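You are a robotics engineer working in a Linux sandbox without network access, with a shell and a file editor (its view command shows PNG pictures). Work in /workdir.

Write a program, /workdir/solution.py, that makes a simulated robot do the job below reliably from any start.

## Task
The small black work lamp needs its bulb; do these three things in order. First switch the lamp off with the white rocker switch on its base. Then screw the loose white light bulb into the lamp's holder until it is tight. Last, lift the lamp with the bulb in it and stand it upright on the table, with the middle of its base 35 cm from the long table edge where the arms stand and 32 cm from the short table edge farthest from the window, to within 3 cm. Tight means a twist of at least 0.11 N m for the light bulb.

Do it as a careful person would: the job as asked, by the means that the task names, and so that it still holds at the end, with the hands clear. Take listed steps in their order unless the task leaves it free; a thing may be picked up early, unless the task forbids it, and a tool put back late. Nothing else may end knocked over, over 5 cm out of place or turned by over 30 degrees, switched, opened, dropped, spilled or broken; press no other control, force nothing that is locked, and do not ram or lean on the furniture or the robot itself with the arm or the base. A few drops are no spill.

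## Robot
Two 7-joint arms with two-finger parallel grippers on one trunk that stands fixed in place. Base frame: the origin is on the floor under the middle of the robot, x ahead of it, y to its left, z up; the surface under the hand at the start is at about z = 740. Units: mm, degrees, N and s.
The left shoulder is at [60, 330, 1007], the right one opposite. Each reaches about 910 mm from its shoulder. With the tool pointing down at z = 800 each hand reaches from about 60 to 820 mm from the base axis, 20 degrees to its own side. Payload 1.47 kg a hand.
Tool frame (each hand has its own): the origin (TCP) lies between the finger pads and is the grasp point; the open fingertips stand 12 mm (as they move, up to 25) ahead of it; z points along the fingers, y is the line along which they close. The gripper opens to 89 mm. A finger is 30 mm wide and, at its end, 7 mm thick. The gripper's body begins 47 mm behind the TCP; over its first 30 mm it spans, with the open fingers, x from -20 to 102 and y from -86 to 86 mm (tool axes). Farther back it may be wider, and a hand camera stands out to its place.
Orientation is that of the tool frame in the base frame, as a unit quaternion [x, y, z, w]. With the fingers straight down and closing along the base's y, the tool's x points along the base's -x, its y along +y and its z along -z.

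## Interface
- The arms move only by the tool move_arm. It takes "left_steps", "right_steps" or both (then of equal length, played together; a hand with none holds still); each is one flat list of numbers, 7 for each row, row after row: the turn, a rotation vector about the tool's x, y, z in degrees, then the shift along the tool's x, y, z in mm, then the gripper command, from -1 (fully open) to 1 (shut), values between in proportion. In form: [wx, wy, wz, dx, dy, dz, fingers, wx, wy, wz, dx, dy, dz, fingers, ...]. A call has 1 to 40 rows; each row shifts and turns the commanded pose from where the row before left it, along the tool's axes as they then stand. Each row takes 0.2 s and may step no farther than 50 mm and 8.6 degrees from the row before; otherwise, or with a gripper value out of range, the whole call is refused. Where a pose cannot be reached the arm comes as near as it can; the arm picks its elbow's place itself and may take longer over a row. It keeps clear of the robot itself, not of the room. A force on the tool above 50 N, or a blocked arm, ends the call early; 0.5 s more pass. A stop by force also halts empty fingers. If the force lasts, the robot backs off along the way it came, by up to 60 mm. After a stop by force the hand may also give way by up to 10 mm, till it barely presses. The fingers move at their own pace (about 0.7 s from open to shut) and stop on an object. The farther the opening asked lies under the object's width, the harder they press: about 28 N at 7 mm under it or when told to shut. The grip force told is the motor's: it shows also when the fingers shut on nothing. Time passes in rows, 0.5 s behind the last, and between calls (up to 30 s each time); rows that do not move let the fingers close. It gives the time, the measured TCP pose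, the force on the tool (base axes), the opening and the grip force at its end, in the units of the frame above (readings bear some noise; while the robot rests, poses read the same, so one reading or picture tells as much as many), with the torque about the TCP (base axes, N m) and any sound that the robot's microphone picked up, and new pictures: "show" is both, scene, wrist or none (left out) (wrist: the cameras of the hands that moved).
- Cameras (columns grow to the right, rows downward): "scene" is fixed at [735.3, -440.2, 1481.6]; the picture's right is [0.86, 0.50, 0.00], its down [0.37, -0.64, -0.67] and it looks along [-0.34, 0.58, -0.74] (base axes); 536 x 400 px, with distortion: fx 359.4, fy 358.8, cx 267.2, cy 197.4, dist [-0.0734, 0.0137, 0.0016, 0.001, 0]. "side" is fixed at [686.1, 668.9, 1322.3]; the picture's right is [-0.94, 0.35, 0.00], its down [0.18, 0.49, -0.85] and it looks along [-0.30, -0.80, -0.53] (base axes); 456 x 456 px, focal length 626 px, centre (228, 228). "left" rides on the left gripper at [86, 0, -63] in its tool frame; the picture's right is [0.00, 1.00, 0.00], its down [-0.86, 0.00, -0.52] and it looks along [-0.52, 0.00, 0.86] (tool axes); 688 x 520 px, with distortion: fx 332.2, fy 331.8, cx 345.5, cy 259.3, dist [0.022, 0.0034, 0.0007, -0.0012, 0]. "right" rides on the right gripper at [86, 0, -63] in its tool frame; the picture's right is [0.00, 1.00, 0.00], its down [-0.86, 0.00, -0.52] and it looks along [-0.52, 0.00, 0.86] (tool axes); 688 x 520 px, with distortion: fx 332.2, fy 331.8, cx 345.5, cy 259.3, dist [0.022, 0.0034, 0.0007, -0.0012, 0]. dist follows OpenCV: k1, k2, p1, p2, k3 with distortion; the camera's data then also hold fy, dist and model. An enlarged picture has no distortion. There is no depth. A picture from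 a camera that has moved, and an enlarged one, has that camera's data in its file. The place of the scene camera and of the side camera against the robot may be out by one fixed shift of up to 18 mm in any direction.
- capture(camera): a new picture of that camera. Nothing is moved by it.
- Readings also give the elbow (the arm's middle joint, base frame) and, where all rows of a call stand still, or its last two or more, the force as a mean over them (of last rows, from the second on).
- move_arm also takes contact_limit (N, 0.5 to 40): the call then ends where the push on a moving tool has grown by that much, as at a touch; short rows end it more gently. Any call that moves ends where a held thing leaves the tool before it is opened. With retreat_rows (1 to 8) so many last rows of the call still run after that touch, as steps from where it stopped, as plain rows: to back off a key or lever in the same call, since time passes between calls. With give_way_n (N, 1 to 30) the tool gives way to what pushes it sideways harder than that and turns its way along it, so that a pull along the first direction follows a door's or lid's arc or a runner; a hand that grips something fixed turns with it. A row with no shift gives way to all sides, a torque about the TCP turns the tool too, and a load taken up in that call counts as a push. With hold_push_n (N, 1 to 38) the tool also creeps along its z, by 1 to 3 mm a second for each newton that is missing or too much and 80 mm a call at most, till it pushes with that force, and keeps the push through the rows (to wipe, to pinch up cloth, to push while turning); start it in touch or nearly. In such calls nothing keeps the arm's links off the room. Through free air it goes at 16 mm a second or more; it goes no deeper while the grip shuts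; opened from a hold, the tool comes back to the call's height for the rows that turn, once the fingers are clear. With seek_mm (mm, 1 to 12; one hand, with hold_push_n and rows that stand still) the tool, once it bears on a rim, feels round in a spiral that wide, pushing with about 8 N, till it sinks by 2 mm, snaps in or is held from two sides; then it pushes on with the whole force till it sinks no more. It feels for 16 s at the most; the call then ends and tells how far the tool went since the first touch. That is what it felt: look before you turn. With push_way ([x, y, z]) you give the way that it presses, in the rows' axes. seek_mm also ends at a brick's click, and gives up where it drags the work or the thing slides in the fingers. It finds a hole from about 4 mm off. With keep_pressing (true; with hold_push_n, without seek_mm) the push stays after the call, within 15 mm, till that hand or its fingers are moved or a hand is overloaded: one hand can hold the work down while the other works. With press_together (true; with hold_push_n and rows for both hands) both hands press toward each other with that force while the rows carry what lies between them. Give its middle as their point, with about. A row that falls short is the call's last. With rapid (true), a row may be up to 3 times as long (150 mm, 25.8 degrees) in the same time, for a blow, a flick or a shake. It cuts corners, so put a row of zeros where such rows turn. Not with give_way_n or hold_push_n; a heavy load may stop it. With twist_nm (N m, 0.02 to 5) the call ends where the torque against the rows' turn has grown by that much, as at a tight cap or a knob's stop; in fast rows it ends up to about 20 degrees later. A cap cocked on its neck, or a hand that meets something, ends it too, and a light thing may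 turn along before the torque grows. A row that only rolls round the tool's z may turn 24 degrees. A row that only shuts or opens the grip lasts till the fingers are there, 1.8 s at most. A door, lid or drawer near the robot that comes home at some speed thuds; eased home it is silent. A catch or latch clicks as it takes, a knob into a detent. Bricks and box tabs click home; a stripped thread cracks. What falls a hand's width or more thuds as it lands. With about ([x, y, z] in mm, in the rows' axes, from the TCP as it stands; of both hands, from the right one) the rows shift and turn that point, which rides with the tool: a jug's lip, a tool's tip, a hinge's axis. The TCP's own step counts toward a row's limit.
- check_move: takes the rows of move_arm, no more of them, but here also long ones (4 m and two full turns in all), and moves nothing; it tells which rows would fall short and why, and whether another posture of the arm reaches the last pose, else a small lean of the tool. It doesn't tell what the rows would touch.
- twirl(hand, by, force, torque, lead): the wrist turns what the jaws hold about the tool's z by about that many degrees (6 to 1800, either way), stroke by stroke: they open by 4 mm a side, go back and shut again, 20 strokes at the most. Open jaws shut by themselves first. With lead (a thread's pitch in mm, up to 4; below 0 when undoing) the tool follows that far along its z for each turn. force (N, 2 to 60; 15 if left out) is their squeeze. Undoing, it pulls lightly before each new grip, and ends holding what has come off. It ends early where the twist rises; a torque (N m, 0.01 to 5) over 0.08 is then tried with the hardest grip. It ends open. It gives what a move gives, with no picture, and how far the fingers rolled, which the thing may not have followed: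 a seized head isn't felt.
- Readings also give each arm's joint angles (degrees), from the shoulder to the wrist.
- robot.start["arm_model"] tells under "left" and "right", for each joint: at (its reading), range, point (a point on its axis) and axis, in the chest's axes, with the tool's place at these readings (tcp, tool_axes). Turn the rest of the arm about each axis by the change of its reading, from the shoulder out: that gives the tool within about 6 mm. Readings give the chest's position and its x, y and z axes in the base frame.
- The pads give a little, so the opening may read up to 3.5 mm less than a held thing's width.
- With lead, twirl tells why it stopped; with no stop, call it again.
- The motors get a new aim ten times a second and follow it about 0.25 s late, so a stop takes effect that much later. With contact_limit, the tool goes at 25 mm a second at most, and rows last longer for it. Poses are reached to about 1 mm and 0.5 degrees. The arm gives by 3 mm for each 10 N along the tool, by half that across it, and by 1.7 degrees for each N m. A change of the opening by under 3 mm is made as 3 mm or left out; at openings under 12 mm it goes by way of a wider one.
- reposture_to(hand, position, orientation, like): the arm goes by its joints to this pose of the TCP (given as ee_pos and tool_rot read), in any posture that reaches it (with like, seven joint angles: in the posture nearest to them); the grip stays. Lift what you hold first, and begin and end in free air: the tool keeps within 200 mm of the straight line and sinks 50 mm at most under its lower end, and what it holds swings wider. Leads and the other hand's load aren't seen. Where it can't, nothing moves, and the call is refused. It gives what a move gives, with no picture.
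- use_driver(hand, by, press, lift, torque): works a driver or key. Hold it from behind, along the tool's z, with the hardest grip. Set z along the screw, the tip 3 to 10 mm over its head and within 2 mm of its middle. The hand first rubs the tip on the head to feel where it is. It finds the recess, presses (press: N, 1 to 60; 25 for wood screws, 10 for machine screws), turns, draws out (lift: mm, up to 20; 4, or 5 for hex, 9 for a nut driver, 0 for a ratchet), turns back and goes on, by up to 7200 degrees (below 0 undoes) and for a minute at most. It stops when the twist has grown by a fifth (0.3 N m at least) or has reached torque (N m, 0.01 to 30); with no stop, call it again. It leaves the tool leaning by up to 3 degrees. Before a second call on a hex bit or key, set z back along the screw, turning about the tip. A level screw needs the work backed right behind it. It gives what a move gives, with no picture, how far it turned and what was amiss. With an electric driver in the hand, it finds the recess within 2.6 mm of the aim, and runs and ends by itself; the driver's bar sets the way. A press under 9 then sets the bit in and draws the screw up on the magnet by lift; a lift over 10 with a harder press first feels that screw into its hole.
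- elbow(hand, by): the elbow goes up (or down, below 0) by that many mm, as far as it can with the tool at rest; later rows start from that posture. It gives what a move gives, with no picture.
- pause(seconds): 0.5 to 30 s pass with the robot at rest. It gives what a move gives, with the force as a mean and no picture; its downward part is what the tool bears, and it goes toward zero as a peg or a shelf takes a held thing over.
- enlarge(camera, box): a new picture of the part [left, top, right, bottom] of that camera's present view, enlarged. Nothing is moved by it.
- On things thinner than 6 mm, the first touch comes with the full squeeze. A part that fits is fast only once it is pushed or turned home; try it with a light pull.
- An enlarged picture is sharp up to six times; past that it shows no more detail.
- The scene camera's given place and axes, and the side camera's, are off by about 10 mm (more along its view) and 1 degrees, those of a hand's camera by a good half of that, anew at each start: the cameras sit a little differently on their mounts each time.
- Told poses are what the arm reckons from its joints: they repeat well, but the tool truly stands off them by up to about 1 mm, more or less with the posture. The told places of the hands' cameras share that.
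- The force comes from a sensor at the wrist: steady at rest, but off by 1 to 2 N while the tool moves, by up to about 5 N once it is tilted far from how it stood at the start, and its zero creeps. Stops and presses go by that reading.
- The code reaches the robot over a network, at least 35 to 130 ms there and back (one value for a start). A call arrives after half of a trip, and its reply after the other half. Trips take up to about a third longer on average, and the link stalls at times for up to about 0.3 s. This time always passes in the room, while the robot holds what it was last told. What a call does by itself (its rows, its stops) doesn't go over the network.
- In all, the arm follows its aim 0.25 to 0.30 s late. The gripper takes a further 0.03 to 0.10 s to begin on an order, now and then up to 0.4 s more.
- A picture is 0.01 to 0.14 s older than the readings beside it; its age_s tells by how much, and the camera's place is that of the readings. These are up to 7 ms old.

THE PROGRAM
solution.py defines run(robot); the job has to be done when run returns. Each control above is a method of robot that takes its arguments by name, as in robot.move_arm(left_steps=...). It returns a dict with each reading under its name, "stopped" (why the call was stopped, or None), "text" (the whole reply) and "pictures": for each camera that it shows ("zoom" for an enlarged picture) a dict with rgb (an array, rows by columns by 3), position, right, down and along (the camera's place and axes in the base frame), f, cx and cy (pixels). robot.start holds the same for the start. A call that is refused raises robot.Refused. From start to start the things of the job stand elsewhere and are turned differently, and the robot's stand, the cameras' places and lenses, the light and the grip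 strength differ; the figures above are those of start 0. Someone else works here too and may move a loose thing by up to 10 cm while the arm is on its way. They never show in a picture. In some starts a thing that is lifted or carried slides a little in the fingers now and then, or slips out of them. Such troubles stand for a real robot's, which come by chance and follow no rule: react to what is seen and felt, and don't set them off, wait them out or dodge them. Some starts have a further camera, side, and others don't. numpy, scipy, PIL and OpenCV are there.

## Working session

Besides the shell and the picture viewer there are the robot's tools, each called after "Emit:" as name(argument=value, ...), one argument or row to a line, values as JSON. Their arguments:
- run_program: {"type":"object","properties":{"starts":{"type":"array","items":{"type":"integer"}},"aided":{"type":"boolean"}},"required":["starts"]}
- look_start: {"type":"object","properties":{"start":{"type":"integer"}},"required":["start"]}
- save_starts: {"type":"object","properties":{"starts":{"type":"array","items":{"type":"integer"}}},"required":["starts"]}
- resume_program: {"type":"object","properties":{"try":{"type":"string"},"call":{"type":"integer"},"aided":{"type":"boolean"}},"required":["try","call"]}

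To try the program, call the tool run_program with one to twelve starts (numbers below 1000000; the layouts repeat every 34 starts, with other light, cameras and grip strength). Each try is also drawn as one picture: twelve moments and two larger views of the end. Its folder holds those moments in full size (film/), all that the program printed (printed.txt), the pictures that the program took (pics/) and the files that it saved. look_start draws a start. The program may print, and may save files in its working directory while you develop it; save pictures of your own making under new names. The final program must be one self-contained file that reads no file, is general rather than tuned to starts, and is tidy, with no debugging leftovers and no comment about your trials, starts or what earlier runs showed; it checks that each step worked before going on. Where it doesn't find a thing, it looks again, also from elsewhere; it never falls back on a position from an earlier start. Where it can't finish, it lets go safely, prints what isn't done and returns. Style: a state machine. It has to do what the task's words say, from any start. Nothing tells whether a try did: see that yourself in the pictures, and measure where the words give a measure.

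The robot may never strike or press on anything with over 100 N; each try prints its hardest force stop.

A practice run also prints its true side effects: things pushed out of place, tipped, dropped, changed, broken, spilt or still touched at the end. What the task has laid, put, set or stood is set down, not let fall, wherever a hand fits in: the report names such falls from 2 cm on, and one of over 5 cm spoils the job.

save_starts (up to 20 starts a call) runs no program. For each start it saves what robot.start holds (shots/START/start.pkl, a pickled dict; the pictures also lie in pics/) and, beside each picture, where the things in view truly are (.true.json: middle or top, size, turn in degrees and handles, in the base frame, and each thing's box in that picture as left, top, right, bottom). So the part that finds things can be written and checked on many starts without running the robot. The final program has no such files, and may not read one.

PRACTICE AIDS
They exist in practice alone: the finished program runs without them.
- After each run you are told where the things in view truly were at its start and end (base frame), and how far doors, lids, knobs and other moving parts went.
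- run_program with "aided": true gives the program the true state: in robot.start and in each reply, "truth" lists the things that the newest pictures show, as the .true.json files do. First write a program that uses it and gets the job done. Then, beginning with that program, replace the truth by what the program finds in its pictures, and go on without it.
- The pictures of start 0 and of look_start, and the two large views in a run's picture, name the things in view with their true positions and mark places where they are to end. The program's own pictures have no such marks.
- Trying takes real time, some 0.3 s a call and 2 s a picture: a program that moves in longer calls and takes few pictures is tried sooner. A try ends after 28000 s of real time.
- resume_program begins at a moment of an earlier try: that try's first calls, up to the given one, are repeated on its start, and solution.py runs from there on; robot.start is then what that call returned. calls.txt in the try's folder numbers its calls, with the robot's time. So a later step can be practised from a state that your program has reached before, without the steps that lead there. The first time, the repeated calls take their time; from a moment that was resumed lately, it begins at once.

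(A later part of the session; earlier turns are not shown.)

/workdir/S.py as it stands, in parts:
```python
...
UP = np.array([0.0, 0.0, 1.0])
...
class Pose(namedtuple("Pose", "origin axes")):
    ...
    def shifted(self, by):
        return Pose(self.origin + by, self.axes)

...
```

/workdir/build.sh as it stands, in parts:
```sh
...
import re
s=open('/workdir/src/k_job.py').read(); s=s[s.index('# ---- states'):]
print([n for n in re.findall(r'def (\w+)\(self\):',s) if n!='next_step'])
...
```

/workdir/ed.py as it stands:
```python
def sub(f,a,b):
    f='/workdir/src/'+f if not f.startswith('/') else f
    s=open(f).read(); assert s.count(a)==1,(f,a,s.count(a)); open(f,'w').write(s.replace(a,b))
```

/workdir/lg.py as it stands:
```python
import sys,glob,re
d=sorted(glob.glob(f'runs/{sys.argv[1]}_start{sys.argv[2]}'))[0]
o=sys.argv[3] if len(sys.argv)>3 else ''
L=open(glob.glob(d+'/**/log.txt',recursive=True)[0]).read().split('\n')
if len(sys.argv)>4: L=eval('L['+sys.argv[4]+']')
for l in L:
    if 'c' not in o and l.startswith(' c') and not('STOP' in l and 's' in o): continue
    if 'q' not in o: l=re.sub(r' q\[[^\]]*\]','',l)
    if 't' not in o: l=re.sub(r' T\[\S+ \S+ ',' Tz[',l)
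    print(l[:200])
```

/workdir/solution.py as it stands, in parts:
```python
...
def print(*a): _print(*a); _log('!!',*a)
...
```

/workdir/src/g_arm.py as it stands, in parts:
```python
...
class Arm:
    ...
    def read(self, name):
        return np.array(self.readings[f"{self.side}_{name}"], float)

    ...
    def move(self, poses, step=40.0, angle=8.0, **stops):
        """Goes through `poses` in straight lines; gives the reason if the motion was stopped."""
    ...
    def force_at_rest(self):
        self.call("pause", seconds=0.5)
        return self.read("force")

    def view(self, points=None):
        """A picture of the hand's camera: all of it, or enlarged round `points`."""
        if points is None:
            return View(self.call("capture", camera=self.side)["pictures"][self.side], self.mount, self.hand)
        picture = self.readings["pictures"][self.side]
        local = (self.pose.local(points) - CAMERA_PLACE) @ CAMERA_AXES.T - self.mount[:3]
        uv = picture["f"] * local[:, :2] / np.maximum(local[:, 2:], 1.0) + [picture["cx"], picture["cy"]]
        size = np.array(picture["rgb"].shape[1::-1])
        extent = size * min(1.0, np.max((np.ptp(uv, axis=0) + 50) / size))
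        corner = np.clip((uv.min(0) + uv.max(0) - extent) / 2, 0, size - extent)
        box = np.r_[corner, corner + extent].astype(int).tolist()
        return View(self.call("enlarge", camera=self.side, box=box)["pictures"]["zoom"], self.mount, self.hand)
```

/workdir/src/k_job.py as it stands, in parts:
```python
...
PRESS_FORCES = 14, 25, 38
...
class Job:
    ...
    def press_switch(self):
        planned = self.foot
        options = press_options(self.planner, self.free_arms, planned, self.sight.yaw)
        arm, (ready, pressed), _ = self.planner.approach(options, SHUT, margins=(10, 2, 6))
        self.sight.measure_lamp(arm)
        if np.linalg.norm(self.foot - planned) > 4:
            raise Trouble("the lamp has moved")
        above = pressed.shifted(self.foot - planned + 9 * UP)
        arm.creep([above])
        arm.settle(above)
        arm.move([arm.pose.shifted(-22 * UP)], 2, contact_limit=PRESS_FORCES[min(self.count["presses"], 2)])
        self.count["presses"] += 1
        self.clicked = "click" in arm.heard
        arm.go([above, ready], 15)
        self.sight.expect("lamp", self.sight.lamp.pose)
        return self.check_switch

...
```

Emit:
run_program(
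  starts=[205,210,211,214,215,218,221,224],
)

```text
start 205: the program ran to its end; ended at 361 s after 193 calls; force stops 0; side effects: none; picture: runs/022_start205/film.png
truly, at the start (base frame, mm): lamp switch middle [515.0, 73.0, 758.0], turned to 10.0 degrees (shut -10.0, open 10.0); work lamp middle [538.0, 65.0, 790.0], turned -113.0 degrees; table corner top [530.0, -70.0, 740.0], turned -90.0 degrees; lamp plug middle [530.0, 234.0, 806.0], turned 0.0 degrees; light bulb middle [500.0, -50.0, 792.0], turned -90.0 degrees; lamp cord middle [485.0, 181.0, 746.0]; fan speed button middle [717.0, -64.0, 1073.0], slid to -0.0 (shut 0.0, open 2.0); reset button middle [722.0, -87.0, 1074.0], slid to -0.0 (shut 0.0, open 2.0); power button middle [721.0, -33.0, 1073.0], slid to -0.0 (shut 0.0, open 2.0); memory stick middle [527.0, -140.0, 744.0], turned -10.0 degrees; memory stick middle [535.0, -171.0, 744.0], turned -1.0 degrees; memory stick middle [527.0, -201.0, 744.0], turned 8.0 degrees; bit case lid middle [649.0, 236.0, 759.0], turned to -0.0 degrees (shut 0.0, open 150.0); bit case middle [648.0, 236.0, 748.0], turned -50.0 degrees; tester switch middle [562.0, -355.0, 771.0], turned to -10.0 degrees (shut -10.0, open 10.0)
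truly, at the end (base frame, mm): lamp switch middle [507.0, -26.0, 758.0], turned to -10.0 degrees (shut -10.0, open 10.0); work lamp middle [530.0, -36.0, 790.0], turned -117.0 degrees; table corner top [530.0, -70.0, 740.0], turned -90.0 degrees; tester switch middle [562.0, -355.0, 771.0], turned to -10.0 degrees (shut -10.0, open 10.0); processor middle [500.0, -515.0, 746.0], turned -82.0 degrees; chip tray middle [500.0, -515.0, 743.0], turned -82.0 degrees; fan tester middle [575.0, -402.0, 758.0], turned -90.0 degrees; lamp plug middle [530.0, 234.0, 806.0], turned 0.0 degrees; coin cell middle [575.0, -631.0, 790.0], turned -90.0 degrees; memory module middle [497.0, -685.0, 804.0], turned -90.0 degrees; socket plate middle [550.0, -685.0, 792.0], turned to -0.0 degrees (shut 0.0, open 110.0); spare mainboard middle [555.0, -685.0, 803.0], turned -90.0 degrees; lever catch middle [529.0, -723.0, 795.0], slid to 0.0 (shut 0.0, open 8.0); socket lever middle [548.0, -717.0, 792.0], turned to -0.0 degrees (shut 0.0, open 110.0); mainboard box middle [555.0, -685.0, 762.0], turned -90.0 degrees; memory stick middle [527.0, -201.0, 744.0], turned 8.0 degrees
truly, parts that move: lamp switch turns from -10 (shut) to 10 (open) degrees: 10 at the start, -10 to 10 on the way, -10 at the end; fan speed button slides from 0 (shut) to 2 (open) mm: -0 at the start, -0 to -0 on the way, -0 at the end; reset button slides from 0 (shut) to 2 (open) mm: -0 at the start, -0 to -0 on the way, -0 at the end; power button slides from 0 (shut) to 2 (open) mm: -0 at the start, -0 to -0 on the way, -0 at the end; bit case lid turns from 0 (shut) to 150 (open) degrees: -0 at the start, -0 to -0 on the way, -0 at the end; tester switch turns from -10 (shut) to 10 (open) degrees: -10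 at the start, -10 to -10 on the way, -10 at the end; front radiator rotor turns from 0 (shut) to 360 (open) degrees: -0 at the start, -0 to -0 on the way, -0 at the end; speed dial turns from 0 (shut) to 270 (open) degrees: 0 at the start, 0 to 0 on the way, 0 at the end
The job is done.

start 210: the program ran to its end; ended at 335 s after 171 calls; force stops 0; side effects: none; picture: runs/022_start210/film.png
truly, at the start (base frame, mm): lamp switch middle [533.0, 62.0, 758.0], turned to 10.0 degrees (shut -10.0, open 10.0); work lamp middle [549.0, 81.0, 790.0], turned -46.0 degrees; table corner top [580.0, -70.0, 740.0], turned -90.0 degrees; lamp plug middle [580.0, 234.0, 806.0], turned 0.0 degrees; light bulb middle [550.0, -50.0, 792.0], turned -90.0 degrees; lamp cord middle [502.0, 176.0, 749.0]; memory stick middle [577.0, -201.0, 744.0], turned 8.0 degrees; memory stick middle [577.0, -140.0, 744.0], turned -10.0 degrees; memory stick middle [585.0, -171.0, 744.0], turned -1.0 degrees; reset button middle [772.0, -87.0, 1074.0], slid to -0.0 (shut 0.0, open 2.0); fan speed button middle [767.0, -64.0, 1073.0], slid to -0.0 (shut 0.0, open 2.0); power button middle [771.0, -33.0, 1073.0], slid to -0.0 (shut 0.0, open 2.0); tester switch middle [612.0, -355.0, 771.0], turned to -10.0 degrees (shut -10.0, open 10.0); bit case lid middle [699.0, 236.0, 759.0], turned to -0.0 degrees (shut 0.0, open 150.0); bit case middle [698.0, 236.0, 748.0], turned -50.0 degrees; speed dial middle [614.0, -404.0, 777.0], turned to 0.0 degrees (shut 0.0, open 270.0)
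truly, at the end (base frame, mm): lamp switch middle [553.0, -38.0, 758.0], turned to -10.0 degrees (shut -10.0, open 10.0); work lamp middle [578.0, -35.0, 790.0], turned -88.0 degrees; table corner top [580.0, -70.0, 740.0], turned -90.0 degrees; speed dial middle [614.0, -404.0, 777.0], turned to 0.0 degrees (shut 0.0, open 270.0); front spare board slot left latch middle [533.0, -610.0, 796.0], turned to 35.0 degrees (shut 0.0, open 35.0); rear spare board slot left latch middle [547.0, -615.0, 797.0], turned to 0.0 degrees (shut 0.0, open 35.0); processor middle [550.0, -515.0, 746.0], turned -82.0 degrees; tester switch middle [612.0, -355.0, 771.0], turned to -10.0 degrees (shut -10.0, open 10.0); chip tray middle [550.0, -515.0, 743.0], turned -82.0 degrees; block battery middle [625.0, -452.0, 753.0], turned -90.0 degrees; fan tester middle [625.0, -402.0, 758.0], turned -90.0 degrees; lamp plug middle [580.0, 234.0, 806.0], turned 0.0 degrees; coin cell clip middle [613.0, -631.0, 793.0], turned to 0.0 degrees (shut 0.0, open 35.0); memory module middle [547.0, -685.0, 804.0], turned -90.0 degrees; coin cell middle [625.0, -631.0, 790.0], turned -90.0 degrees; socket plate middle [600.0, -685.0, 792.0], turned to -0.0 degrees (shut 0.0, open 110.0)
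truly, parts that move: lamp switch turns from -10 (shut) to 10 (open) degrees: 10 at the start, -10 to 10 on the way, -10 at the end; reset button slides from 0 (shut) to 2 (open) mm: -0 at the start, -0 to -0 on the way, -0 at the end; fan speed button slides from 0 (shut) to 2 (open) mm: -0 at the start, -0 to -0 on the way, -0 at the end; power button slides from 0 (shut) to 2 (open) mm: -0 at the start, -0 to -0 on the way, -0 at the end; tester switch turns from -10 (shut) to 10 (open) degrees: -10 at the start, -10 to -10 on the way, -10 at the end; bit case lid turns from 0 (shut) to 150 (open) degrees: -0 at the start, -0 to -0 on the way, -0 at the end; speed dial turns from 0 (shut) to 270 (open) degrees: 0 at the start, 0 to 0 on the way, 0 at the end; front radiator rotor turns from 0 (shut) to 360 (open) degrees: -0 at the start, -0 to -0 on the way, -0 at the end
The job is done.

start 211: the program ran to its end; ended at 505 s after 319 calls; force stops 0; side effects: none; picture: runs/022_start211/film.png
truly, at the start (base frame, mm): lamp switch middle [575.0, 86.0, 758.0], turned to 10.0 degrees (shut -10.0, open 10.0); work lamp middle [599.0, 91.0, 790.0], turned -83.0 degrees; table corner top [530.0, -70.0, 740.0], turned -90.0 degrees; light bulb middle [500.0, -50.0, 792.0], turned -90.0 degrees; fan speed button middle [717.0, -64.0, 1073.0], slid to -0.0 (shut 0.0, open 2.0); reset button middle [722.0, -87.0, 1074.0], slid to -0.0 (shut 0.0, open 2.0); memory stick middle [527.0, -140.0, 744.0], turned -10.0 degrees; lamp plug middle [530.0, 234.0, 806.0], turned 0.0 degrees; power button middle [721.0, -33.0, 1073.0], slid to -0.0 (shut 0.0, open 2.0); memory stick middle [535.0, -171.0, 744.0], turned -1.0 degrees; memory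 stick middle [527.0, -201.0, 744.0], turned 8.0 degrees; front radiator screw middle [778.0, -182.0, 989.0], turned to 720.0 degrees (shut 720.0, open 0.0); lamp cord middle [498.0, 170.0, 746.0]; tester switch middle [562.0, -355.0, 771.0], turned to -10.0 degrees (shut -10.0, open 10.0); speed dial middle [564.0, -404.0, 777.0], turned to 0.0 degrees (shut 0.0, open 270.0); fan tester middle [575.0, -402.0, 758.0], turned -90.0 degrees
truly, at the end (base frame, mm): lamp switch middle [503.0, -35.0, 758.0], turned to -10.0 degrees (shut -10.0, open 10.0); work lamp middle [528.0, -34.0, 790.0], turned -91.0 degrees; table corner top [530.0, -70.0, 740.0], turned -90.0 degrees; speed dial middle [564.0, -404.0, 777.0], turned to 0.0 degrees (shut 0.0, open 270.0); tester switch middle [562.0, -355.0, 771.0], turned to -10.0 degrees (shut -10.0, open 10.0); processor middle [500.0, -515.0, 746.0], turned -82.0 degrees; chip tray middle [500.0, -515.0, 743.0], turned -82.0 degrees; fan tester middle [575.0, -402.0, 758.0], turned -90.0 degrees; lamp plug middle [530.0, 234.0, 806.0], turned 0.0 degrees; coin cell middle [575.0, -631.0, 790.0], turned -90.0 degrees; memory module middle [497.0, -685.0, 804.0], turned -90.0 degrees; socket plate middle [550.0, -685.0, 792.0], turned to -0.0 degrees (shut 0.0, open 110.0); spare mainboard middle [555.0, -685.0, 803.0], turned -90.0 degrees; lever catch middle [529.0, -723.0, 795.0], slid to 0.0 (shut 0.0, open 8.0); socket lever middle [548.0, -717.0, 792.0], turned to -0.0 degrees (shut 0.0, open 110.0); mainboard box middle [555.0, -685.0, 762.0], turned -90.0 degrees
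truly, parts that move: lamp switch turns from -10 (shut) to 10 (open) degrees: 10 at the start, -10 to 10 on the way, -10 at the end; fan speed button slides from 0 (shut) to 2 (open) mm: -0 at the start, -0 to -0 on the way, -0 at the end; reset button slides from 0 (shut) to 2 (open) mm: -0 at the start, -0 to -0 on the way, -0 at the end; power button slides from 0 (shut) to 2 (open) mm: -0 at the start, -0 to -0 on the way, -0 at the end; front radiator screw turns from 720 (shut) to 0 (open) degrees: 720 at the start, 720 to 720 on the way, 720 at the end; tester switch turns from -10 (shut) to 10 (open) degrees: -10 at the start, -10 to -10 on the way, -10 at the end; speed dial turns from 0 (shut) to 270 (open) degrees: 0 at the start, 0 to 0 on the way, 0 at the end; bit case lid turns from 0 (shut) to 150 (open) degrees: -0 at the start, -0 to -0 on the way, -0 at the end
The job is done.

start 214: the program ran to its end; ended at 414 s after 223 calls; force stops 0; side effects: none; picture: runs/022_start214/film.png
truly, at the start (base frame, mm): lamp switch middle [640.0, 0.0, 758.0], turned to 10.0 degrees (shut -10.0, open 10.0); work lamp middle [663.0, 7.0, 790.0], turned -77.0 degrees; table corner top [630.0, -120.0, 740.0], turned -90.0 degrees; tester switch middle [662.0, -405.0, 771.0], turned to -10.0 degrees (shut -10.0, open 10.0); memory stick middle [627.0, -251.0, 744.0], turned 8.0 degrees; speed dial middle [664.0, -454.0, 777.0], turned to 0.0 degrees (shut 0.0, open 270.0); memory stick middle [635.0, -220.0, 744.0], turned -1.0 degrees; light bulb middle [600.0, -100.0, 792.0], turned -90.0 degrees; fan tester middle [675.0, -452.0, 758.0], turned -90.0 degrees; memory stick middle [627.0, -190.0, 744.0], turned -10.0 degrees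; reset button middle [822.0, -137.0, 1074.0], slid to -0.0 (shut 0.0, open 2.0); fan speed button middle [817.0, -113.0, 1073.0], slid to -0.0 (shut 0.0, open 2.0); block battery middle [675.0, -501.0, 753.0], turned -90.0 degrees; lamp plug middle [630.0, 184.0, 806.0], turned 0.0 degrees; power button middle [821.0, -83.0, 1073.0], slid to -0.0 (shut 0.0, open 2.0); processor middle [600.0, -565.0, 746.0], turned -82.0 degrees
truly, at the end (base frame, mm): lamp switch middle [603.0, -88.0, 758.0], turned to -10.0 degrees (shut -10.0, open 10.0); work lamp middle [627.0, -86.0, 790.0], turned -89.0 degrees; table corner top [630.0, -120.0, 740.0], turned -90.0 degrees; speed dial middle [664.0, -454.0, 777.0], turned to 0.0 degrees (shut 0.0, open 270.0); tester switch middle [662.0, -405.0, 771.0], turned to -10.0 degrees (shut -10.0, open 10.0); processor middle [600.0, -565.0, 746.0], turned -82.0 degrees; front spare board slot left latch middle [583.0, -660.0, 796.0], turned to 35.0 degrees (shut 0.0, open 35.0); chip tray middle [600.0, -565.0, 743.0], turned -82.0 degrees; fan tester middle [675.0, -452.0, 758.0], turned -90.0 degrees; rear spare board slot left latch middle [597.0, -665.0, 797.0], turned to 0.0 degrees (shut 0.0, open 35.0); block battery middle [675.0, -501.0, 753.0], turned -90.0 degrees; lamp plug middle [630.0, 184.0, 806.0], turned 0.0 degrees; memory stick middle [627.0, -251.0, 744.0], turned 8.0 degrees; coin cell clip middle [663.0, -681.0, 793.0], turned to 0.0 degrees (shut 0.0, open 35.0); memory module middle [597.0, -735.0, 804.0], turned -90.0 degrees; coin cell middle [675.0, -681.0, 790.0], turned -90.0 degrees
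truly, parts that move: lamp switch turns from -10 (shut) to 10 (open) degrees: 10 at the start, -10 to 10 on the way, -10 at the end; tester switch turns from -10 (shut) to 10 (open) degrees: -10 at the start, -10 to -10 on the way, -10 at the end; speed dial turns from 0 (shut) to 270 (open) degrees: 0 at the start, 0 to 0 on the way, 0 at the end; reset button slides from 0 (shut) to 2 (open) mm: -0 at the start, -0 to -0 on the way, -0 at the end; fan speed button slides from 0 (shut) to 2 (open) mm: -0 at the start, -0 to -0 on the way, -0 at the end; power button slides from 0 (shut) to 2 (open) mm: -0 at the start, -0 to -0 on the way, -0 at the end; bit case lid turns from 0 (shut) to 150 (open) degrees: -0 at the start, -0 to -0 on the way, -0 at the end; front radiator rotor turns from 0 (shut) to 360 (open) degrees: -0 at the start, -0 to -0 on the way, -0 at the end
The job is done.

start 215: the program ran to its end; ended at 398 s after 195 calls; force stops 0; side effects: none; picture: runs/022_start215/film.png
truly, at the start (base frame, mm): lamp switch middle [619.0, 91.0, 758.0], turned to 10.0 degrees (shut -10.0, open 10.0); work lamp middle [598.0, 104.0, 790.0], turned 54.0 degrees; table corner top [580.0, -20.0, 740.0], turned -90.0 degrees; light bulb middle [550.0, 0.0, 792.0], turned -90.0 degrees; lamp plug middle [580.0, 284.0, 806.0], turned 0.0 degrees; memory stick middle [577.0, -151.0, 744.0], turned 8.0 degrees; memory stick middle [585.0, -121.0, 744.0], turned -1.0 degrees; memory stick middle [577.0, -90.0, 744.0], turned -10.0 degrees; tester switch middle [612.0, -305.0, 771.0], turned to -10.0 degrees (shut -10.0, open 10.0); lamp cord middle [557.0, 149.0, 747.0]; reset button middle [772.0, -37.0, 1074.0], slid to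 -0.0 (shut 0.0, open 2.0); fan speed button middle [767.0, -14.0, 1073.0], slid to -0.0 (shut 0.0, open 2.0); speed dial middle [614.0, -354.0, 777.0], turned to 0.0 degrees (shut 0.0, open 270.0); power button middle [771.0, 17.0, 1073.0], slid to -0.0 (shut 0.0, open 2.0); fan tester middle [625.0, -352.0, 758.0], turned -90.0 degrees; block battery middle [625.0, -402.0, 753.0], turned -90.0 degrees
truly, at the end (base frame, mm): lamp switch middle [555.0, 14.0, 758.0], turned to -10.0 degrees (shut -10.0, open 10.0); work lamp middle [580.0, 17.0, 790.0], turned -87.0 degrees; table corner top [580.0, -20.0, 740.0], turned -90.0 degrees; front spare board slot left latch middle [533.0, -560.0, 796.0], turned to 35.0 degrees (shut 0.0, open 35.0); rear spare board slot left latch middle [547.0, -565.0, 797.0], turned to 0.0 degrees (shut 0.0, open 35.0); lamp plug middle [580.0, 284.0, 806.0], turned 0.0 degrees; processor middle [550.0, -465.0, 746.0], turned -82.0 degrees; chip tray middle [550.0, -465.0, 743.0], turned -82.0 degrees; speed dial middle [614.0, -354.0, 777.0], turned to 0.0 degrees (shut 0.0, open 270.0); memory module middle [547.0, -635.0, 804.0], turned -90.0 degrees; coin cell clip middle [613.0, -581.0, 793.0], turned to 0.0 degrees (shut 0.0, open 35.0); coin cell middle [625.0, -581.0, 790.0], turned -90.0 degrees; block battery middle [625.0, -402.0, 753.0], turned -90.0 degrees; tester switch middle [612.0, -305.0, 771.0], turned to -10.0 degrees (shut -10.0, open 10.0); socket plate middle [600.0, -635.0, 792.0], turned to -0.0 degrees (shut 0.0, open 110.0); fan tester middle [625.0, -352.0, 758.0], turned -90.0 degrees
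truly, parts that move: lamp switch turns from -10 (shut) to 10 (open) degrees: 10 at the start, -10 to 10 on the way, -10 at the end; tester switch turns from -10 (shut) to 10 (open) degrees: -10 at the start, -10 to -10 on the way, -10 at the end; reset button slides from 0 (shut) to 2 (open) mm: -0 at the start, -0 to -0 on the way, -0 at the end; fan speed button slides from 0 (shut) to 2 (open) mm: -0 at the start, -0 to -0 on the way, -0 at the end; speed dial turns from 0 (shut) to 270 (open) degrees: 0 at the start, 0 to 0 on the way, 0 at the end; power button slides from 0 (shut) to 2 (open) mm: -0 at the start, -0 to -0 on the way, -0 at the end; bit case lid turns from 0 (shut) to 150 (open) degrees: -0 at the start, -0 to -0 on the way, -0 at the end; front computer slot left latch turns from 0 (shut) to 35 (open) degrees: 0 at the start, 0 to 0 on the way, 0 at the end
The job is done.

start 218: the program ran to its end; ended at 319 s after 181 calls; force stops 1, the hardest at 50 N; side effects: none; picture: runs/022_start218/film.png
truly, at the start (base frame, mm): lamp switch middle [564.0, 130.0, 758.0], turned to 10.0 degrees (shut -10.0, open 10.0); work lamp middle [571.0, 107.0, 790.0], turned -168.0 degrees; table corner top [530.0, -20.0, 740.0], turned -90.0 degrees; light bulb middle [500.0, 0.0, 792.0], turned -90.0 degrees; lamp plug middle [530.0, 284.0, 806.0], turned 0.0 degrees; fan speed button middle [717.0, -14.0, 1073.0], slid to -0.0 (shut 0.0, open 2.0); reset button middle [722.0, -37.0, 1074.0], slid to -0.0 (shut 0.0, open 2.0); memory stick middle [527.0, -90.0, 744.0], turned -10.0 degrees; memory stick middle [527.0, -151.0, 744.0], turned 8.0 degrees; memory stick middle [535.0, -121.0, 744.0], turned -1.0 degrees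; power button middle [721.0, 17.0, 1073.0], slid to -0.0 (shut 0.0, open 2.0); lamp cord middle [541.0, 195.0, 746.0]; tester switch middle [562.0, -305.0, 771.0], turned to -10.0 degrees (shut -10.0, open 10.0); bit case lid middle [649.0, 286.0, 759.0], turned to -0.0 degrees (shut 0.0, open 150.0); speed dial middle [564.0, -354.0, 777.0], turned to 0.0 degrees (shut 0.0, open 270.0); bit case middle [648.0, 286.0, 748.0], turned -50.0 degrees
truly, at the end (base frame, mm): lamp switch middle [511.0, 32.0, 758.0], turned to -10.0 degrees (shut -10.0, open 10.0); work lamp middle [530.0, 16.0, 790.0], turned -136.0 degrees; table corner top [530.0, -20.0, 740.0], turned -90.0 degrees; front spare board slot left latch middle [483.0, -560.0, 796.0], turned to 35.0 degrees (shut 0.0, open 35.0); rear spare board slot left latch middle [497.0, -565.0, 797.0], turned to 0.0 degrees (shut 0.0, open 35.0); lamp plug middle [530.0, 284.0, 806.0], turned 0.0 degrees; speed dial middle [564.0, -354.0, 777.0], turned to 0.0 degrees (shut 0.0, open 270.0); processor middle [500.0, -465.0, 746.0], turned -82.0 degrees; coin cell clip middle [563.0, -581.0, 793.0], turned to 0.0 degrees (shut 0.0, open 35.0); chip tray middle [500.0, -465.0, 743.0], turned -82.0 degrees; memory module middle [497.0, -635.0, 804.0], turned -90.0 degrees; coin cell middle [575.0, -581.0, 790.0], turned -90.0 degrees; block battery middle [575.0, -402.0, 753.0], turned -90.0 degrees; tester switch middle [562.0, -305.0, 771.0], turned to -10.0 degrees (shut -10.0, open 10.0); fan tester middle [575.0, -352.0, 758.0], turned -90.0 degrees; socket plate middle [550.0, -635.0, 792.0], turned to -0.0 degrees (shut 0.0, open 110.0)
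truly, parts that move: lamp switch turns from -10 (shut) to 10 (open) degrees: 10 at the start, -10 to 10 on the way, -10 at the end; fan speed button slides from 0 (shut) to 2 (open) mm: -0 at the start, -0 to -0 on the way, -0 at the end; reset button slides from 0 (shut) to 2 (open) mm: -0 at the start, -0 to -0 on the way, -0 at the end; power button slides from 0 (shut) to 2 (open) mm: -0 at the start, -0 to -0 on the way, -0 at the end; tester switch turns from -10 (shut) to 10 (open) degrees: -10 at the start, -10 to -10 on the way, -10 at the end; bit case lid turns from 0 (shut) to 150 (open) degrees: -0 at the start, -0 to -0 on the way, -0 at the end; speed dial turns from 0 (shut) to 270 (open) degrees: 0 at the start, 0 to 0 on the way, 0 at the end; front computer slot left latch turns from 0 (shut) to 35 (open) degrees: 0 at the start, 0 to 0 on the way, 0 at the end
The job is done.

start 221: the program ran to its end; ended at 339 s after 185 calls; force stops 0; side effects: none; picture: runs/022_start221/film.png
truly, at the start (base frame, mm): lamp switch middle [515.0, 112.0, 758.0], turned to 10.0 degrees (shut -10.0, open 10.0); work lamp middle [523.0, 89.0, 790.0], turned -166.0 degrees; table corner top [580.0, -70.0, 740.0], turned -90.0 degrees; lamp plug middle [580.0, 234.0, 806.0], turned 0.0 degrees; lamp cord middle [535.0, 194.0, 746.0]; light bulb middle [550.0, -50.0, 792.0], turned -90.0 degrees; bit case lid middle [698.0, 236.0, 759.0], turned to -0.0 degrees (shut 0.0, open 150.0); fan speed button middle [767.0, -63.0, 1073.0], slid to -0.0 (shut 0.0, open 2.0); reset button middle [772.0, -87.0, 1074.0], slid to -0.0 (shut 0.0, open 2.0); bit case middle [698.0, 236.0, 748.0], turned -50.0 degrees; power button middle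 [771.0, -33.0, 1073.0], slid to -0.0 (shut 0.0, open 2.0); memory stick middle [577.0, -140.0, 744.0], turned -10.0 degrees; memory stick middle [585.0, -170.0, 744.0], turned -1.0 degrees; memory stick middle [577.0, -201.0, 744.0], turned 8.0 degrees
truly, at the end (base frame, mm): lamp switch middle [562.0, -17.0, 758.0], turned to -10.0 degrees (shut -10.0, open 10.0); work lamp middle [581.0, -34.0, 790.0], turned -137.0 degrees; table corner top [580.0, -70.0, 740.0], turned -90.0 degrees; front spare board slot left latch middle [533.0, -610.0, 796.0], turned to 35.0 degrees (shut 0.0, open 35.0); speed dial middle [614.0, -404.0, 777.0], turned to 0.0 degrees (shut 0.0, open 270.0); rear spare board slot left latch middle [547.0, -615.0, 797.0], turned to 0.0 degrees (shut 0.0, open 35.0); processor middle [550.0, -515.0, 746.0], turned -82.0 degrees; tester switch middle [612.0, -355.0, 771.0], turned to -10.0 degrees (shut -10.0, open 10.0); chip tray middle [550.0, -515.0, 743.0], turned -82.0 degrees; block battery middle [625.0, -451.0, 753.0], turned -90.0 degrees; fan tester middle [625.0, -402.0, 758.0], turned -90.0 degrees; lamp plug middle [580.0, 234.0, 806.0], turned 0.0 degrees; coin cell clip middle [613.0, -631.0, 793.0], turned to 0.0 degrees (shut 0.0, open 35.0); memory module middle [547.0, -685.0, 804.0], turned -90.0 degrees; coin cell middle [625.0, -631.0, 790.0], turned -90.0 degrees; socket plate middle [600.0, -685.0, 792.0], turned to -0.0 degrees (shut 0.0, open 110.0)
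truly, parts that move: lamp switch turns from -10 (shut) to 10 (open) degrees: 10 at the start, -10 to 10 on the way, -10 at the end; bit case lid turns from 0 (shut) to 150 (open) degrees: -0 at the start, -0 to -0 on the way, -0 at the end; fan speed button slides from 0 (shut) to 2 (open) mm: -0 at the start, -0 to -0 on the way, -0 at the end; reset button slides from 0 (shut) to 2 (open) mm: -0 at the start, -0 to -0 on the way, -0 at the end; power button slides from 0 (shut) to 2 (open) mm: -0 at the start, -0 to -0 on the way, -0 at the end; tester switch turns from -10 (shut) to 10 (open) degrees: -10 at the start, -10 to -10 on the way, -10 at the end; speed dial turns from 0 (shut) to 270 (open) degrees: 0 at the start, 0 to 0 on the way, 0 at the end; front radiator rotor turns from 0 (shut) to 360 (open) degrees: -0 at the start, -0 to -0 on the way, -0 at the end
The job is done.

start 224: the program ran to its end; ended at 300 s after 163 calls; force stops 1, the hardest at 50 N; side effects: none; picture: runs/022_start224/film.png
truly, at the start (base frame, mm): lamp switch middle [501.0, 119.0, 758.0], turned to 10.0 degrees (shut -10.0, open 10.0); work lamp middle [515.0, 99.0, 790.0], turned -149.0 degrees; table corner top [530.0, -20.0, 740.0], turned -90.0 degrees; lamp plug middle [530.0, 284.0, 806.0], turned 0.0 degrees; light bulb middle [500.0, 0.0, 792.0], turned -90.0 degrees; lamp cord middle [496.0, 218.0, 746.0]; fan speed button middle [717.0, -14.0, 1073.0], slid to -0.0 (shut 0.0, open 2.0); reset button middle [722.0, -37.0, 1074.0], slid to -0.0 (shut 0.0, open 2.0); power button middle [721.0, 17.0, 1073.0], slid to -0.0 (shut 0.0, open 2.0); memory stick middle [527.0, -90.0, 744.0], turned -10.0 degrees; memory stick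 middle [527.0, -151.0, 744.0], turned 8.0 degrees; memory stick middle [535.0, -121.0, 744.0], turned -1.0 degrees; bit case lid middle [649.0, 286.0, 759.0], turned to -0.0 degrees (shut 0.0, open 150.0); bit case middle [648.0, 286.0, 748.0], turned -50.0 degrees; tester switch middle [562.0, -305.0, 771.0], turned to -10.0 degrees (shut -10.0, open 10.0); speed dial middle [564.0, -354.0, 777.0], turned to 0.0 degrees (shut 0.0, open 270.0)
truly, at the end (base frame, mm): lamp switch middle [512.0, 33.0, 758.0], turned to -10.0 degrees (shut -10.0, open 10.0); work lamp middle [530.0, 16.0, 790.0], turned -138.0 degrees; table corner top [530.0, -20.0, 740.0], turned -90.0 degrees; front spare board slot left latch middle [483.0, -560.0, 796.0], turned to 35.0 degrees (shut 0.0, open 35.0); rear spare board slot left latch middle [497.0, -565.0, 797.0], turned to 0.0 degrees (shut 0.0, open 35.0); lamp plug middle [530.0, 284.0, 806.0], turned 0.0 degrees; speed dial middle [564.0, -354.0, 777.0], turned to 0.0 degrees (shut 0.0, open 270.0); processor middle [500.0, -465.0, 746.0], turned -82.0 degrees; coin cell clip middle [563.0, -581.0, 793.0], turned to 0.0 degrees (shut 0.0, open 35.0); chip tray middle [500.0, -465.0, 743.0], turned -82.0 degrees; memory module middle [497.0, -635.0, 804.0], turned -90.0 degrees; coin cell middle [575.0, -581.0, 790.0], turned -90.0 degrees; block battery middle [575.0, -402.0, 753.0], turned -90.0 degrees; tester switch middle [562.0, -305.0, 771.0], turned to -10.0 degrees (shut -10.0, open 10.0); fan tester middle [575.0, -352.0, 758.0], turned -90.0 degrees; socket plate middle [550.0, -635.0, 792.0], turned to -0.0 degrees (shut 0.0, open 110.0)
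truly, parts that move: lamp switch turns from -10 (shut) to 10 (open) degrees: 10 at the start, -10 to 10 on the way, -10 at the end; fan speed button slides from 0 (shut) to 2 (open) mm: -0 at the start, -0 to -0 on the way, -0 at the end; reset button slides from 0 (shut) to 2 (open) mm: -0 at the start, -0 to -0 on the way, -0 at the end; power button slides from 0 (shut) to 2 (open) mm: -0 at the start, -0 to -0 on the way, -0 at the end; bit case lid turns from 0 (shut) to 150 (open) degrees: -0 at the start, -0 to -0 on the way, -0 at the end; tester switch turns from -10 (shut) to 10 (open) degrees: -10 at the start, -10 to -10 on the way, -10 at the end; speed dial turns from 0 (shut) to 270 (open) degrees: 0 at the start, 0 to 0 on the way, 0 at the end; front computer slot left latch turns from 0 (shut) to 35 (open) degrees: 0 at the start, 0 to 0 on the way, 0 at the end
The job is done.
```

```bash
cd /workdir; python dg.py 022; head -1 runs/022_start205/log.txt; for s in 218 224; do echo; grep -n -B9 -A8 "STOP.*50" runs/022_start$s/log.txt | sed 's/ q\[[^]]*\]//' | cut -c1-230; done
```

```text
022 205(L1) str8/723 relNone H153.8 walkNone/None tilt0 unw -0 car1 rock -1.63 0.28 0.26 0.24 like .88 .33 .00 .75 low lifB0.68 griB0.79 F10
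022 210(L6) str7/728 relNone H153.7 walkNone/None tilt0 unw -67 car1 rock 0.40 0.32 0.39 0.30 like .87 .36 .97 .79 low carL0.8 insL0.82 F10
022 211(L7) str18/715 relNone H153.9 walkNone/None tilt0 unw -29 car1 rock -1.29 0.39 0.31 0.30 like .93 .23 .98 .73 low griB0.77 carL0.78 F9
022 214(L10) str12/717 relNone H154.3 walkNone/None tilt0 unw -35 car1 rock -1.09 0.39 0.33 0.33 like .98 .26 .94 .80 low griB0.65 carL0.76 F10
      !! home right
022 215(L11) str7/727 relNone H153.7 walkNone/None tilt0 unw -165 car2 rock -1.37 0.34 0.41 0.36 0.24 like .85 .25 .97 .74 low carL0.73 insL0.8 F10
022 218(L14) str8/718 relNone H153.8 walkNone/None tilt0 unw 56 car1 rock -0.74 0.34 0.30 0.28 like .90 .26 .99 .63 low griB0.73 lifB0.79 F10
022 221(L17) str8/715 relNone H153.7 walkNone/None tilt0 unw 53 car1 rock -1.10 0.34 0.30 0.28 like .89 .38 .96 .81 low insL0.81 griL0.82 F9
022 224(L20) str6/725 relNone H153.6 walkNone/None tilt0 unw 37 car1 rock -1.75 0.29 0.31 0.29 like .91 .37 .98 .63 low lifB0.75 insL0.78 F10
cwd /workdir/runs/022_start205 ['stopped', 'text', 'clock', 'chest position', 'chest axes', 'pictures', 'arm_model']

47-  fit BULB [499.1 1.7 818.4] ax[0.5 0.1] sup0.95/116 pic 15
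48-== press_switch cpu18 mem332
49- c34 move_ l n10 t64 [532.5 161.1 887.7] F[-0.1 -0.1 0.0] T[0.010 -0.010 0.030] w0.0 
50-  option left lean20 side160 cam293 None gaps [60 5 13] cpu21
51-  fit LAMP [569.7 107.9 739.6] ax[0.2 0.2] sup0.89/177 pic 16
52-  obs lamp [570.2 108.4 740.0] mount [1.1 -0.2 -0.3]
53- c36 move_ l n20 conta=12.00 t70 [554.1 155.1 789.6] F[-0.1 0.2 0.0] T[-0.030 -0.010 0.020] w0.0 
54- c37 move_ l n1 t71 [553.7 154.2 790.9] F[-0.3 0.0 0.0] T[0.010 -0.030 0.020] w0.0 
55- c38 move_ l n1 t72 [555.3 155.0 790.0] F[-0.3 -0.1 -0.4] T[0.010 -0.070 0.040] w0.0 
56: c39 move_ l n11 conta=14.00 t74 [555.7 156.2 779.3] F[0.2 0.7 1.3] T[-0.040 -0.020 0.020] w0.0 STOP stopped in row 8 (left hand): the force on the tool passed its limit at 50 N (the readings are from after the  heard=click
57- c40 move_ l n8 t76 [533.0 161.2 887.1] F[-0.1 0.0 0.1] T[0.000 -0.020 0.010] w0.0 
58-== check_switch cpu22 mem334
59- c41 move_ l n15 t80 [510.8 108.2 907.8] F[0.2 -0.2 0.0] T[0.020 0.030 0.020] w88.8 
60-  option left lean9 side180 cam180 None gaps [115 67 154] cpu23
61-  fit LAMP [570.5 108.0 739.8] ax[0.2 0.0] sup0.95/203 pic 18
62-  obs lamp [570.6 108.1 740.0] mount [1.1 -0.3 -0.4]
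63-  rocker [102.00 0.34]
64-== pick_bulb cpu24 mem334

46-  option left lean9 side225 cam225 None gaps [165 113 199] cpu17
47-  fit BULB [499.8 -0.4 818.5] ax[-0.1 -0.1] sup0.91/116 pic 15
48-== press_switch cpu18 mem319
49- c34 move_ l n12 t61 [462.5 137.0 886.6] F[0.0 0.1 0.0] T[-0.040 0.010 -0.010] w0.0 
50-  option left lean20 side180 cam313 None gaps [92 5 13] cpu20
51-  fit LAMP [514.7 99.2 739.9] ax[0.2 -0.1] sup0.93/162 pic 16
52-  obs lamp [515.0 98.9 740.0] mount [-5.0 2.2 4.0]
53- c36 move_ l n20 conta=12.00 t67 [485.1 136.1 790.5] F[0.1 0.2 0.2] T[-0.050 0.040 0.000] w0.0 
54- c37 move_ l n1 t68 [485.6 137.6 790.5] F[0.3 -0.1 0.2] T[-0.020 0.070 0.010] w0.0 
55: c38 move_ l n11 conta=14.00 t70 [484.8 138.6 779.8] F[0.1 0.9 1.4] T[-0.040 0.000 0.000] w0.0 STOP stopped in row 9 (left hand): the force on the tool passed its limit at 50 N (the readings are from after the  heard=click
56- c39 move_ l n8 t72 [463.9 136.9 887.4] F[0.2 0.2 -0.1] T[-0.040 0.040 -0.010] w0.0 
57-== check_switch cpu22 mem329
58- c40 move_ l n16 t77 [456.8 83.1 907.5] F[0.2 0.1 -0.1] T[-0.040 0.040 0.010] w88.5 
59-  option left lean9 side195 cam195 None gaps [145 62 154] cpu22
60-  fit LAMP [515.1 99.1 740.0] ax[-0.2 -0.1] sup0.87/203 pic 18
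61-  obs lamp [514.9 99.0 740.0] mount [-5.0 2.3 4.0]
62-  rocker [122.00 0.29]
63-== pick_bulb cpu24 mem330
```

```bash
cd /workdir && for f in runs/0{18,19,20,21,22}_start*/log.txt; do echo -n "${f:5:13} "; grep -A9 '== press_switch' $f | grep -m1 option | cut -c10-45 | tr '\n' ' '; grep -m1 'conta=14.00' $f | sed 's/ q\[[^]]*\]//; s/ T\[[^]]*\]//; s/.*conta=14.00 t[0-9]* \[[^ ]* [^ ]* //; s/STOP stopped in//; s/([a-z]* hand): the force on the tool//' | sed 's/changed by as much.*now/ch/; s/; the commanded.* heard/ heard/; s/(the readings.* heard/heard/; s/w0.0//'; done | cut -c1-150
```

```text
018_start13/l left lean15 side360 cam180 None gaps 018_start18/l left lean20 side60 cam358 None gaps  780.7] F[1.4 0.0 1.5]   row 11  ch l heard=click
018_start21/l right lean20 side280 cam162 None gap 779.2] F[-2.2 -3.4 12.7]   heard=click
018_start31/l left lean20 side100 cam38 None gaps  779.2] F[-2.3 1.3 10.9]   heard=click
019_start47/l right lean50 side240 cam140 None gap 774.1] F[-2.1 -2.1 12.1]   heard=click
019_start49/l left lean50 side170 cam260 None gaps 777.8] F[0.4 -1.2 2.5]   row 11  ch l heard=click
019_start57/l right lean50 side240 cam140 None gap 773.7] F[-2.5 -2.4 12.0]   heard=click
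019_start60/l right lean20 side210 cam272 None gap 781.9] F[1.0 -0.9 1.8]   row 11  ch  heard=click
019_start61/l left lean50 side190 cam280 None gaps 778.2] F[-1.7 0.5 4.1]   row 11  ch l heard=click
019_start62/l left lean50 side100 cam190 None gaps 787.7] F[-0.5 0.9 -1.3]   row 10 (left hand): the arm was blocked; the commanded pose is now the me
020_start102/ left lean20 side310 cam177 None gaps 780.3] F[1.9 0.1 2.3]   row 11  ch l heard=click
020_start104/ left lean20 side100 cam38 None gaps  778.9] F[-2.1 2.4 12.2]   heard=click
020_start106/ 020_start109/ left lean20 side160 cam207 None gaps 780.9] F[-0.4 -0.2 1.1]   row 10  ch l heard=click
020_start113/ left lean20 side260 cam127 None gaps 779.6] F[1.7 -0.6 2.1]   row 11  ch l heard=click
020_start116/ left lean20 side160 cam293 None gaps 779.5] F[-0.8 0.3 2.1]   row 11  ch l heard=click
020_start118/ 020_start121/ left lean30 side250 cam147 None gaps 779.7] F[1.3 1.2 0.8]   row 11  ch l heard=click
020_start131/ left lean50 side230 cam300 None gaps 784.0] F[-1.0 2.4 1.7]   row 11  ch l heard=click
020_start132/ left lean50 side190 cam100 None gaps 777.6] F[-1.5 0.5 3.7]   row 11  ch l heard=click
020_start134/ left lean20 side80 cam307 None gaps  780.0] F[-0.9 0.6 1.5]   row 11  ch l heard=click
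020_start135/ left lean20 side240 cam302 None gaps 780.1] F[0.5 -0.6 2.0]   row 11  ch l heard=click
021_start104/ left lean20 side100 cam38 None gaps  778.8] F[-1.3 2.0 10.7]   heard=click
021_start106/ left lean20 side160 cam207 None gaps 780.7] F[-2.8 -0.2 2.1]   row 9  ch li heard=click
021_start118/ left lean20 side240 cam302 None gaps 779.9] F[0.1 -0.1 2.4]   row 11  ch l heard=click
021_start121/ right lean30 side260 cam143 None gap 776.8] F[-2.6 -1.8 11.8]   heard=click
022_start205/ left lean20 side190 cam143 None gaps 780.0] F[-0.6 0.6 1.4]   row 9  ch li heard=click
022_start210/ left lean20 side190 cam237 None gaps 779.9] F[-0.4 -0.3 1.0]   row 10  ch l heard=click
022_start211/ left lean20 side160 cam27 None gaps  779.5] F[-0.3 0.7 1.2]   row 10  ch l heard=click
022_start214/ left lean20 side160 cam207 None gaps 778.8] F[-0.9 0.6 1.6]   row 11  ch l heard=click
022_start215/ left lean20 side240 cam302 None gaps 780.1] F[2.0 -0.9 1.7]   row 11  ch l heard=click
022_start218/ left lean20 side160 cam293 None gaps 779.3] F[0.2 0.7 1.3]   row 8  passed its limit at 50 N heard=click
022_start221/ left lean20 side170 cam303 None gaps 780.0] F[-1.0 0.6 2.3]   row 10  ch l heard=click
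022_start224/ left lean20 side180 cam313 None gaps 779.8] F[0.1 0.9 1.4]   row 9  passed its limit at 50 N heard=click
```

```bash
cd /workdir && sed -n 36,42p runs/022_start218/calls.txt; cp S.py solution.py; cat >> solution.py <<'P'

def run(robot):
    rd=dict(robot.start)
    def pose(): return Pose(np.array(rd['left_ee_pos']),Rotation.from_quat(rd['left_tool_rot']).as_matrix())
    p=pose(); print(p.origin)
    def mv(d,n=1,**k):
        r=robot.move_arm(left_steps=[0,0,0,*(p.axes.T@(d*UP)),1.0]*n,**k); rd.update(r)
        print(d*n,r['left_ee_pos'],r['left_force'],r['left_width'],r.get('heard'),r['stopped']); return r
    mv(-5)
    for k in range(12):
        r=mv(-1.0)
        if r['stopped'] or r['left_force'][2]>20: break
P
```

```text
36 70.0 s move_arm
37 71.0 s move_arm
38 71.8 s move_arm
39 73.8 s move_arm
40 76.0 s move_arm
41 80.5 s move_arm
42 80.6 s capture
```

Emit:
resume_program(
  try="022_start218",
  call=38,
)

```text
start 218: the program ran to its end; ended at 82 s after 13 calls; force stops 0; side effects: lamp switch is still touched; picture: runs/023_start218/film.png
truly, at the start (base frame, mm): lamp switch middle [564.0, 130.0, 758.0], turned to 10.0 degrees (shut -10.0, open 10.0); work lamp middle [571.0, 107.0, 790.0], turned -168.0 degrees; table corner top [530.0, -20.0, 740.0], turned -90.0 degrees; light bulb middle [500.0, 0.0, 792.0], turned -90.0 degrees; lamp plug middle [530.0, 284.0, 806.0], turned 0.0 degrees; fan speed button middle [717.0, -14.0, 1073.0], slid to -0.0 (shut 0.0, open 2.0); reset button middle [722.0, -37.0, 1074.0], slid to -0.0 (shut 0.0, open 2.0); memory stick middle [527.0, -90.0, 744.0], turned -10.0 degrees; memory stick middle [527.0, -151.0, 744.0], turned 8.0 degrees; memory stick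 middle [535.0, -121.0, 744.0], turned -1.0 degrees; power button middle [721.0, 17.0, 1073.0], slid to -0.0 (shut 0.0, open 2.0); lamp cord middle [541.0, 195.0, 746.0]; tester switch middle [562.0, -305.0, 771.0], turned to -10.0 degrees (shut -10.0, open 10.0); bit case lid middle [649.0, 286.0, 759.0], turned to -0.0 degrees (shut 0.0, open 150.0); speed dial middle [564.0, -354.0, 777.0], turned to 0.0 degrees (shut 0.0, open 270.0); bit case middle [648.0, 286.0, 748.0], turned -50.0 degrees
truly, at the end (base frame, mm): lamp switch middle [564.0, 131.0, 758.0], turned to -10.0 degrees (shut -10.0, open 10.0); work lamp middle [571.0, 107.0, 790.0], turned -168.0 degrees; table corner top [530.0, -20.0, 740.0], turned -90.0 degrees; lamp cord middle [541.0, 195.0, 746.0]; lamp plug middle [530.0, 284.0, 806.0], turned 0.0 degrees; bit case lid middle [649.0, 286.0, 759.0], turned to -0.0 degrees (shut 0.0, open 150.0); bit case middle [648.0, 286.0, 748.0], turned -50.0 degrees; light bulb middle [500.0, 0.0, 792.0], turned -90.0 degrees; cable tie middle [715.0, 261.0, 742.0], turned -90.0 degrees; memory stick middle [527.0, -90.0, 744.0], turned -10.0 degrees; memory stick middle [535.0, -121.0, 744.0], turned -1.0 degrees; front spare board slot left latch middle [483.0, -560.0, 796.0], turned to 35.0 degrees (shut 0.0, open 35.0); rear spare board slot left latch middle [497.0, -565.0, 797.0], turned to 0.0 degrees (shut 0.0, open 35.0); screwdriver middle [855.0, 281.0, 754.0], turned 62.0 degrees; speed dial middle [564.0, -354.0, 777.0], turned to 0.0 degrees (shut 0.0, open 270.0); processor middle [500.0, -465.0, 746.0], turned -82.0 degrees
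truly, parts that move: lamp switch turns from -10 (shut) to 10 (open) degrees: 10 at the start, -10 to 10 on the way, -10 at the end; fan speed button slides from 0 (shut) to 2 (open) mm: -0 at the start, -0 to -0 on the way, -0 at the end; reset button slides from 0 (shut) to 2 (open) mm: -0 at the start, -0 to -0 on the way, -0 at the end; power button slides from 0 (shut) to 2 (open) mm: -0 at the start, -0 to -0 on the way, -0 at the end; tester switch turns from -10 (shut) to 10 (open) degrees: -10 at the start, -10 to -10 on the way, -10 at the end; bit case lid turns from 0 (shut) to 150 (open) degrees: -0 at the start, -0 to -0 on the way, -0 at the end; speed dial turns from 0 (shut) to 270 (open) degrees: 0 at the start, 0 to 0 on the way, 0 at the end; front spare board slot left latch turns from 0 (shut) to 35 (open) degrees: 35 at the start, 35 to 35 on the way, 35 at the end
[555.3 155.1 789.9]
-5 [555.5, 155.0, 785.5] [0.1, -0.2, -0.1] 0.0 None None
-1.0 [555.5, 155.1, 784.4] [-0.1, 0.0, -0.2] 0.0 None None
-1.0 [555.6, 154.9, 783.4] [-0.2, 0.1, 0.3] 0.0 None None
-1.0 [555.3, 154.7, 782.9] [-0.1, 0.1, 0.6] 0.0 None None
-1.0 [555.3, 154.7, 782.7] [-0.3, 0.0, 2.1] 0.0 None None
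-1.0 [555.6, 155.0, 782.0] [-0.8, 0.2, 3.9] 0.0 None None
-1.0 [555.6, 155.0, 781.9] [-1.6, 0.5, 4.5] 0.0 None None
-1.0 [555.6, 155.2, 781.5] [-1.9, 1.3, 5.4] 0.0 None None
-1.0 [555.6, 155.4, 779.0] [-2.3, 2.3, 3.2] 0.0 click None
-1.0 [555.7, 155.3, 778.8] [-1.3, 2.5, 4.2] 0.0 None None
-1.0 [555.7, 155.3, 778.6] [-2.2, 2.7, 6.2] 0.0 None None
-1.0 [555.7, 155.3, 778.5] [-5.3, 3.5, 9.5] 0.0 None None
-1.0 [555.7, 155.3, 778.5] [-6.0, 3.8, 10.9] 0.0 None None
```

```bash
cd /workdir && python - <<'P'
from ed import sub
sub('k_job.py','''        arm.move([arm.pose.shifted(-22 * UP)], 2, contact_limit=PRESS_FORCES[min(self.count["presses"], 2)])
        self.count["presses"] += 1
        self.clicked = "click" in arm.heard
''','''        self.clicked = arm.press_down(PRESS_FORCES[min(self.count["presses"], 2)])
        self.count["presses"] += 1
''')
sub('g_arm.py','''    def view(self, points=None):''','''    def press_down(self, most):
        """Presses in short, slow pushes until something clicks or the force is `most`; tells whether it clicked."""
        unloaded = self.force_at_rest()
        for _ in range(18):
            stopped = self.move([self.pose.shifted(-2 * UP)], 0.7)
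            if stopped or "click" in self.heard or (self.read("force") - unloaded)[2] > most:
                break
        return "click" in self.heard

    def view(self, points=None):''')
P
python lg.py 022 210 "" 0:32 | grep -E "fit|rocker|option"; cat vf.py
```

```text
  option left lean15 side360 cam180 None gaps [188 150 320] cpu1
  option right lean15 side360 cam180 None gaps [190 150 320] cpu1
  option left lean8 side180 cam180 None gaps [214 150 321] cpu2
  option right lean8 side180 cam180 None gaps [237 150 321] cpu3
  option left lean25 side180 cam180 None gaps [226 150 318] cpu3
  option right lean25 side180 cam180 None gaps [239 150 318] cpu4
  option right lean9 side185 cam185 None gaps [83 72 154] cpu6
  fit LAMP [544.9 77.8 755.7] ax[-0.5 -0.3] sup0.91/204 pic 7
  option right lean9 side255 cam255 None gaps [64 72 154] cpu8
  fit LAMP [551.4 84.2 740.2] ax[-0.0 -0.3] sup0.93/204 pic 9
# vf.py RUN START idx[,idx..] [cols] [width] -> v/a.png
import sys,glob,pickle,cv2,numpy as np
def load(run,start):
    d=sorted(glob.glob(f'runs/{run}_start{start}'))[0]
    P=pickle.load(open(glob.glob(d+'/**/pics.pkl',recursive=True)[0],'rb'))
    for p in P: p['rgb']=cv2.imdecode(p['png'],1)[...,::-1].copy()
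    return P
def draw(p,fits=True):
    im=p['rgb'][...,::-1].copy()
    if fits:
        for uv,ed in p.get('fits',[]):
            for u in uv: cv2.circle(im,tuple(np.round(u).astype(int)),1,(0,0,255),-1)
            for u in ed: cv2.circle(im,tuple(np.round(u).astype(int)),1,(0,255,0),-1)
    return im
def sheet(ims,cols,w,out='v/a.png'):
    ims=[cv2.resize(i,(w,int(w*i.shape[0]/i.shape[1])),interpolation=cv2.INTER_AREA) for i in ims]
    h=max(i.shape[0] for i in ims); ims=[np.pad(i,((0,h-i.shape[0]),(0,0),(0,0))) for i in ims]
    while len(ims)%cols: ims.append(np.zeros_like(ims[0]))
    cv2.imwrite(out,np.vstack([np.hstack(ims[k:k+cols]) for k in range(0,len(ims),cols)]))
if __name__=='__main__':
    P=load(sys.argv[1],sys.argv[2])
    idx=range(len(P)) if sys.argv[3]=='all' else [int(i) for i in sys.argv[3].split(',')]
    cols=int(sys.argv[4]) if len(sys.argv)>4 else 2; w=int(sys.argv[5]) if len(sys.argv)>5 else 600
    ims=[]
    for i in idx:
        im=draw(P[i],len(sys.argv)<7); cv2.putText(im,f"{i} {P[i]['state']} c{P[i]['call']}",(5,22),0,0.7,(0,255,255),2); ims.append(im)
    sheet(ims,cols,w)
```

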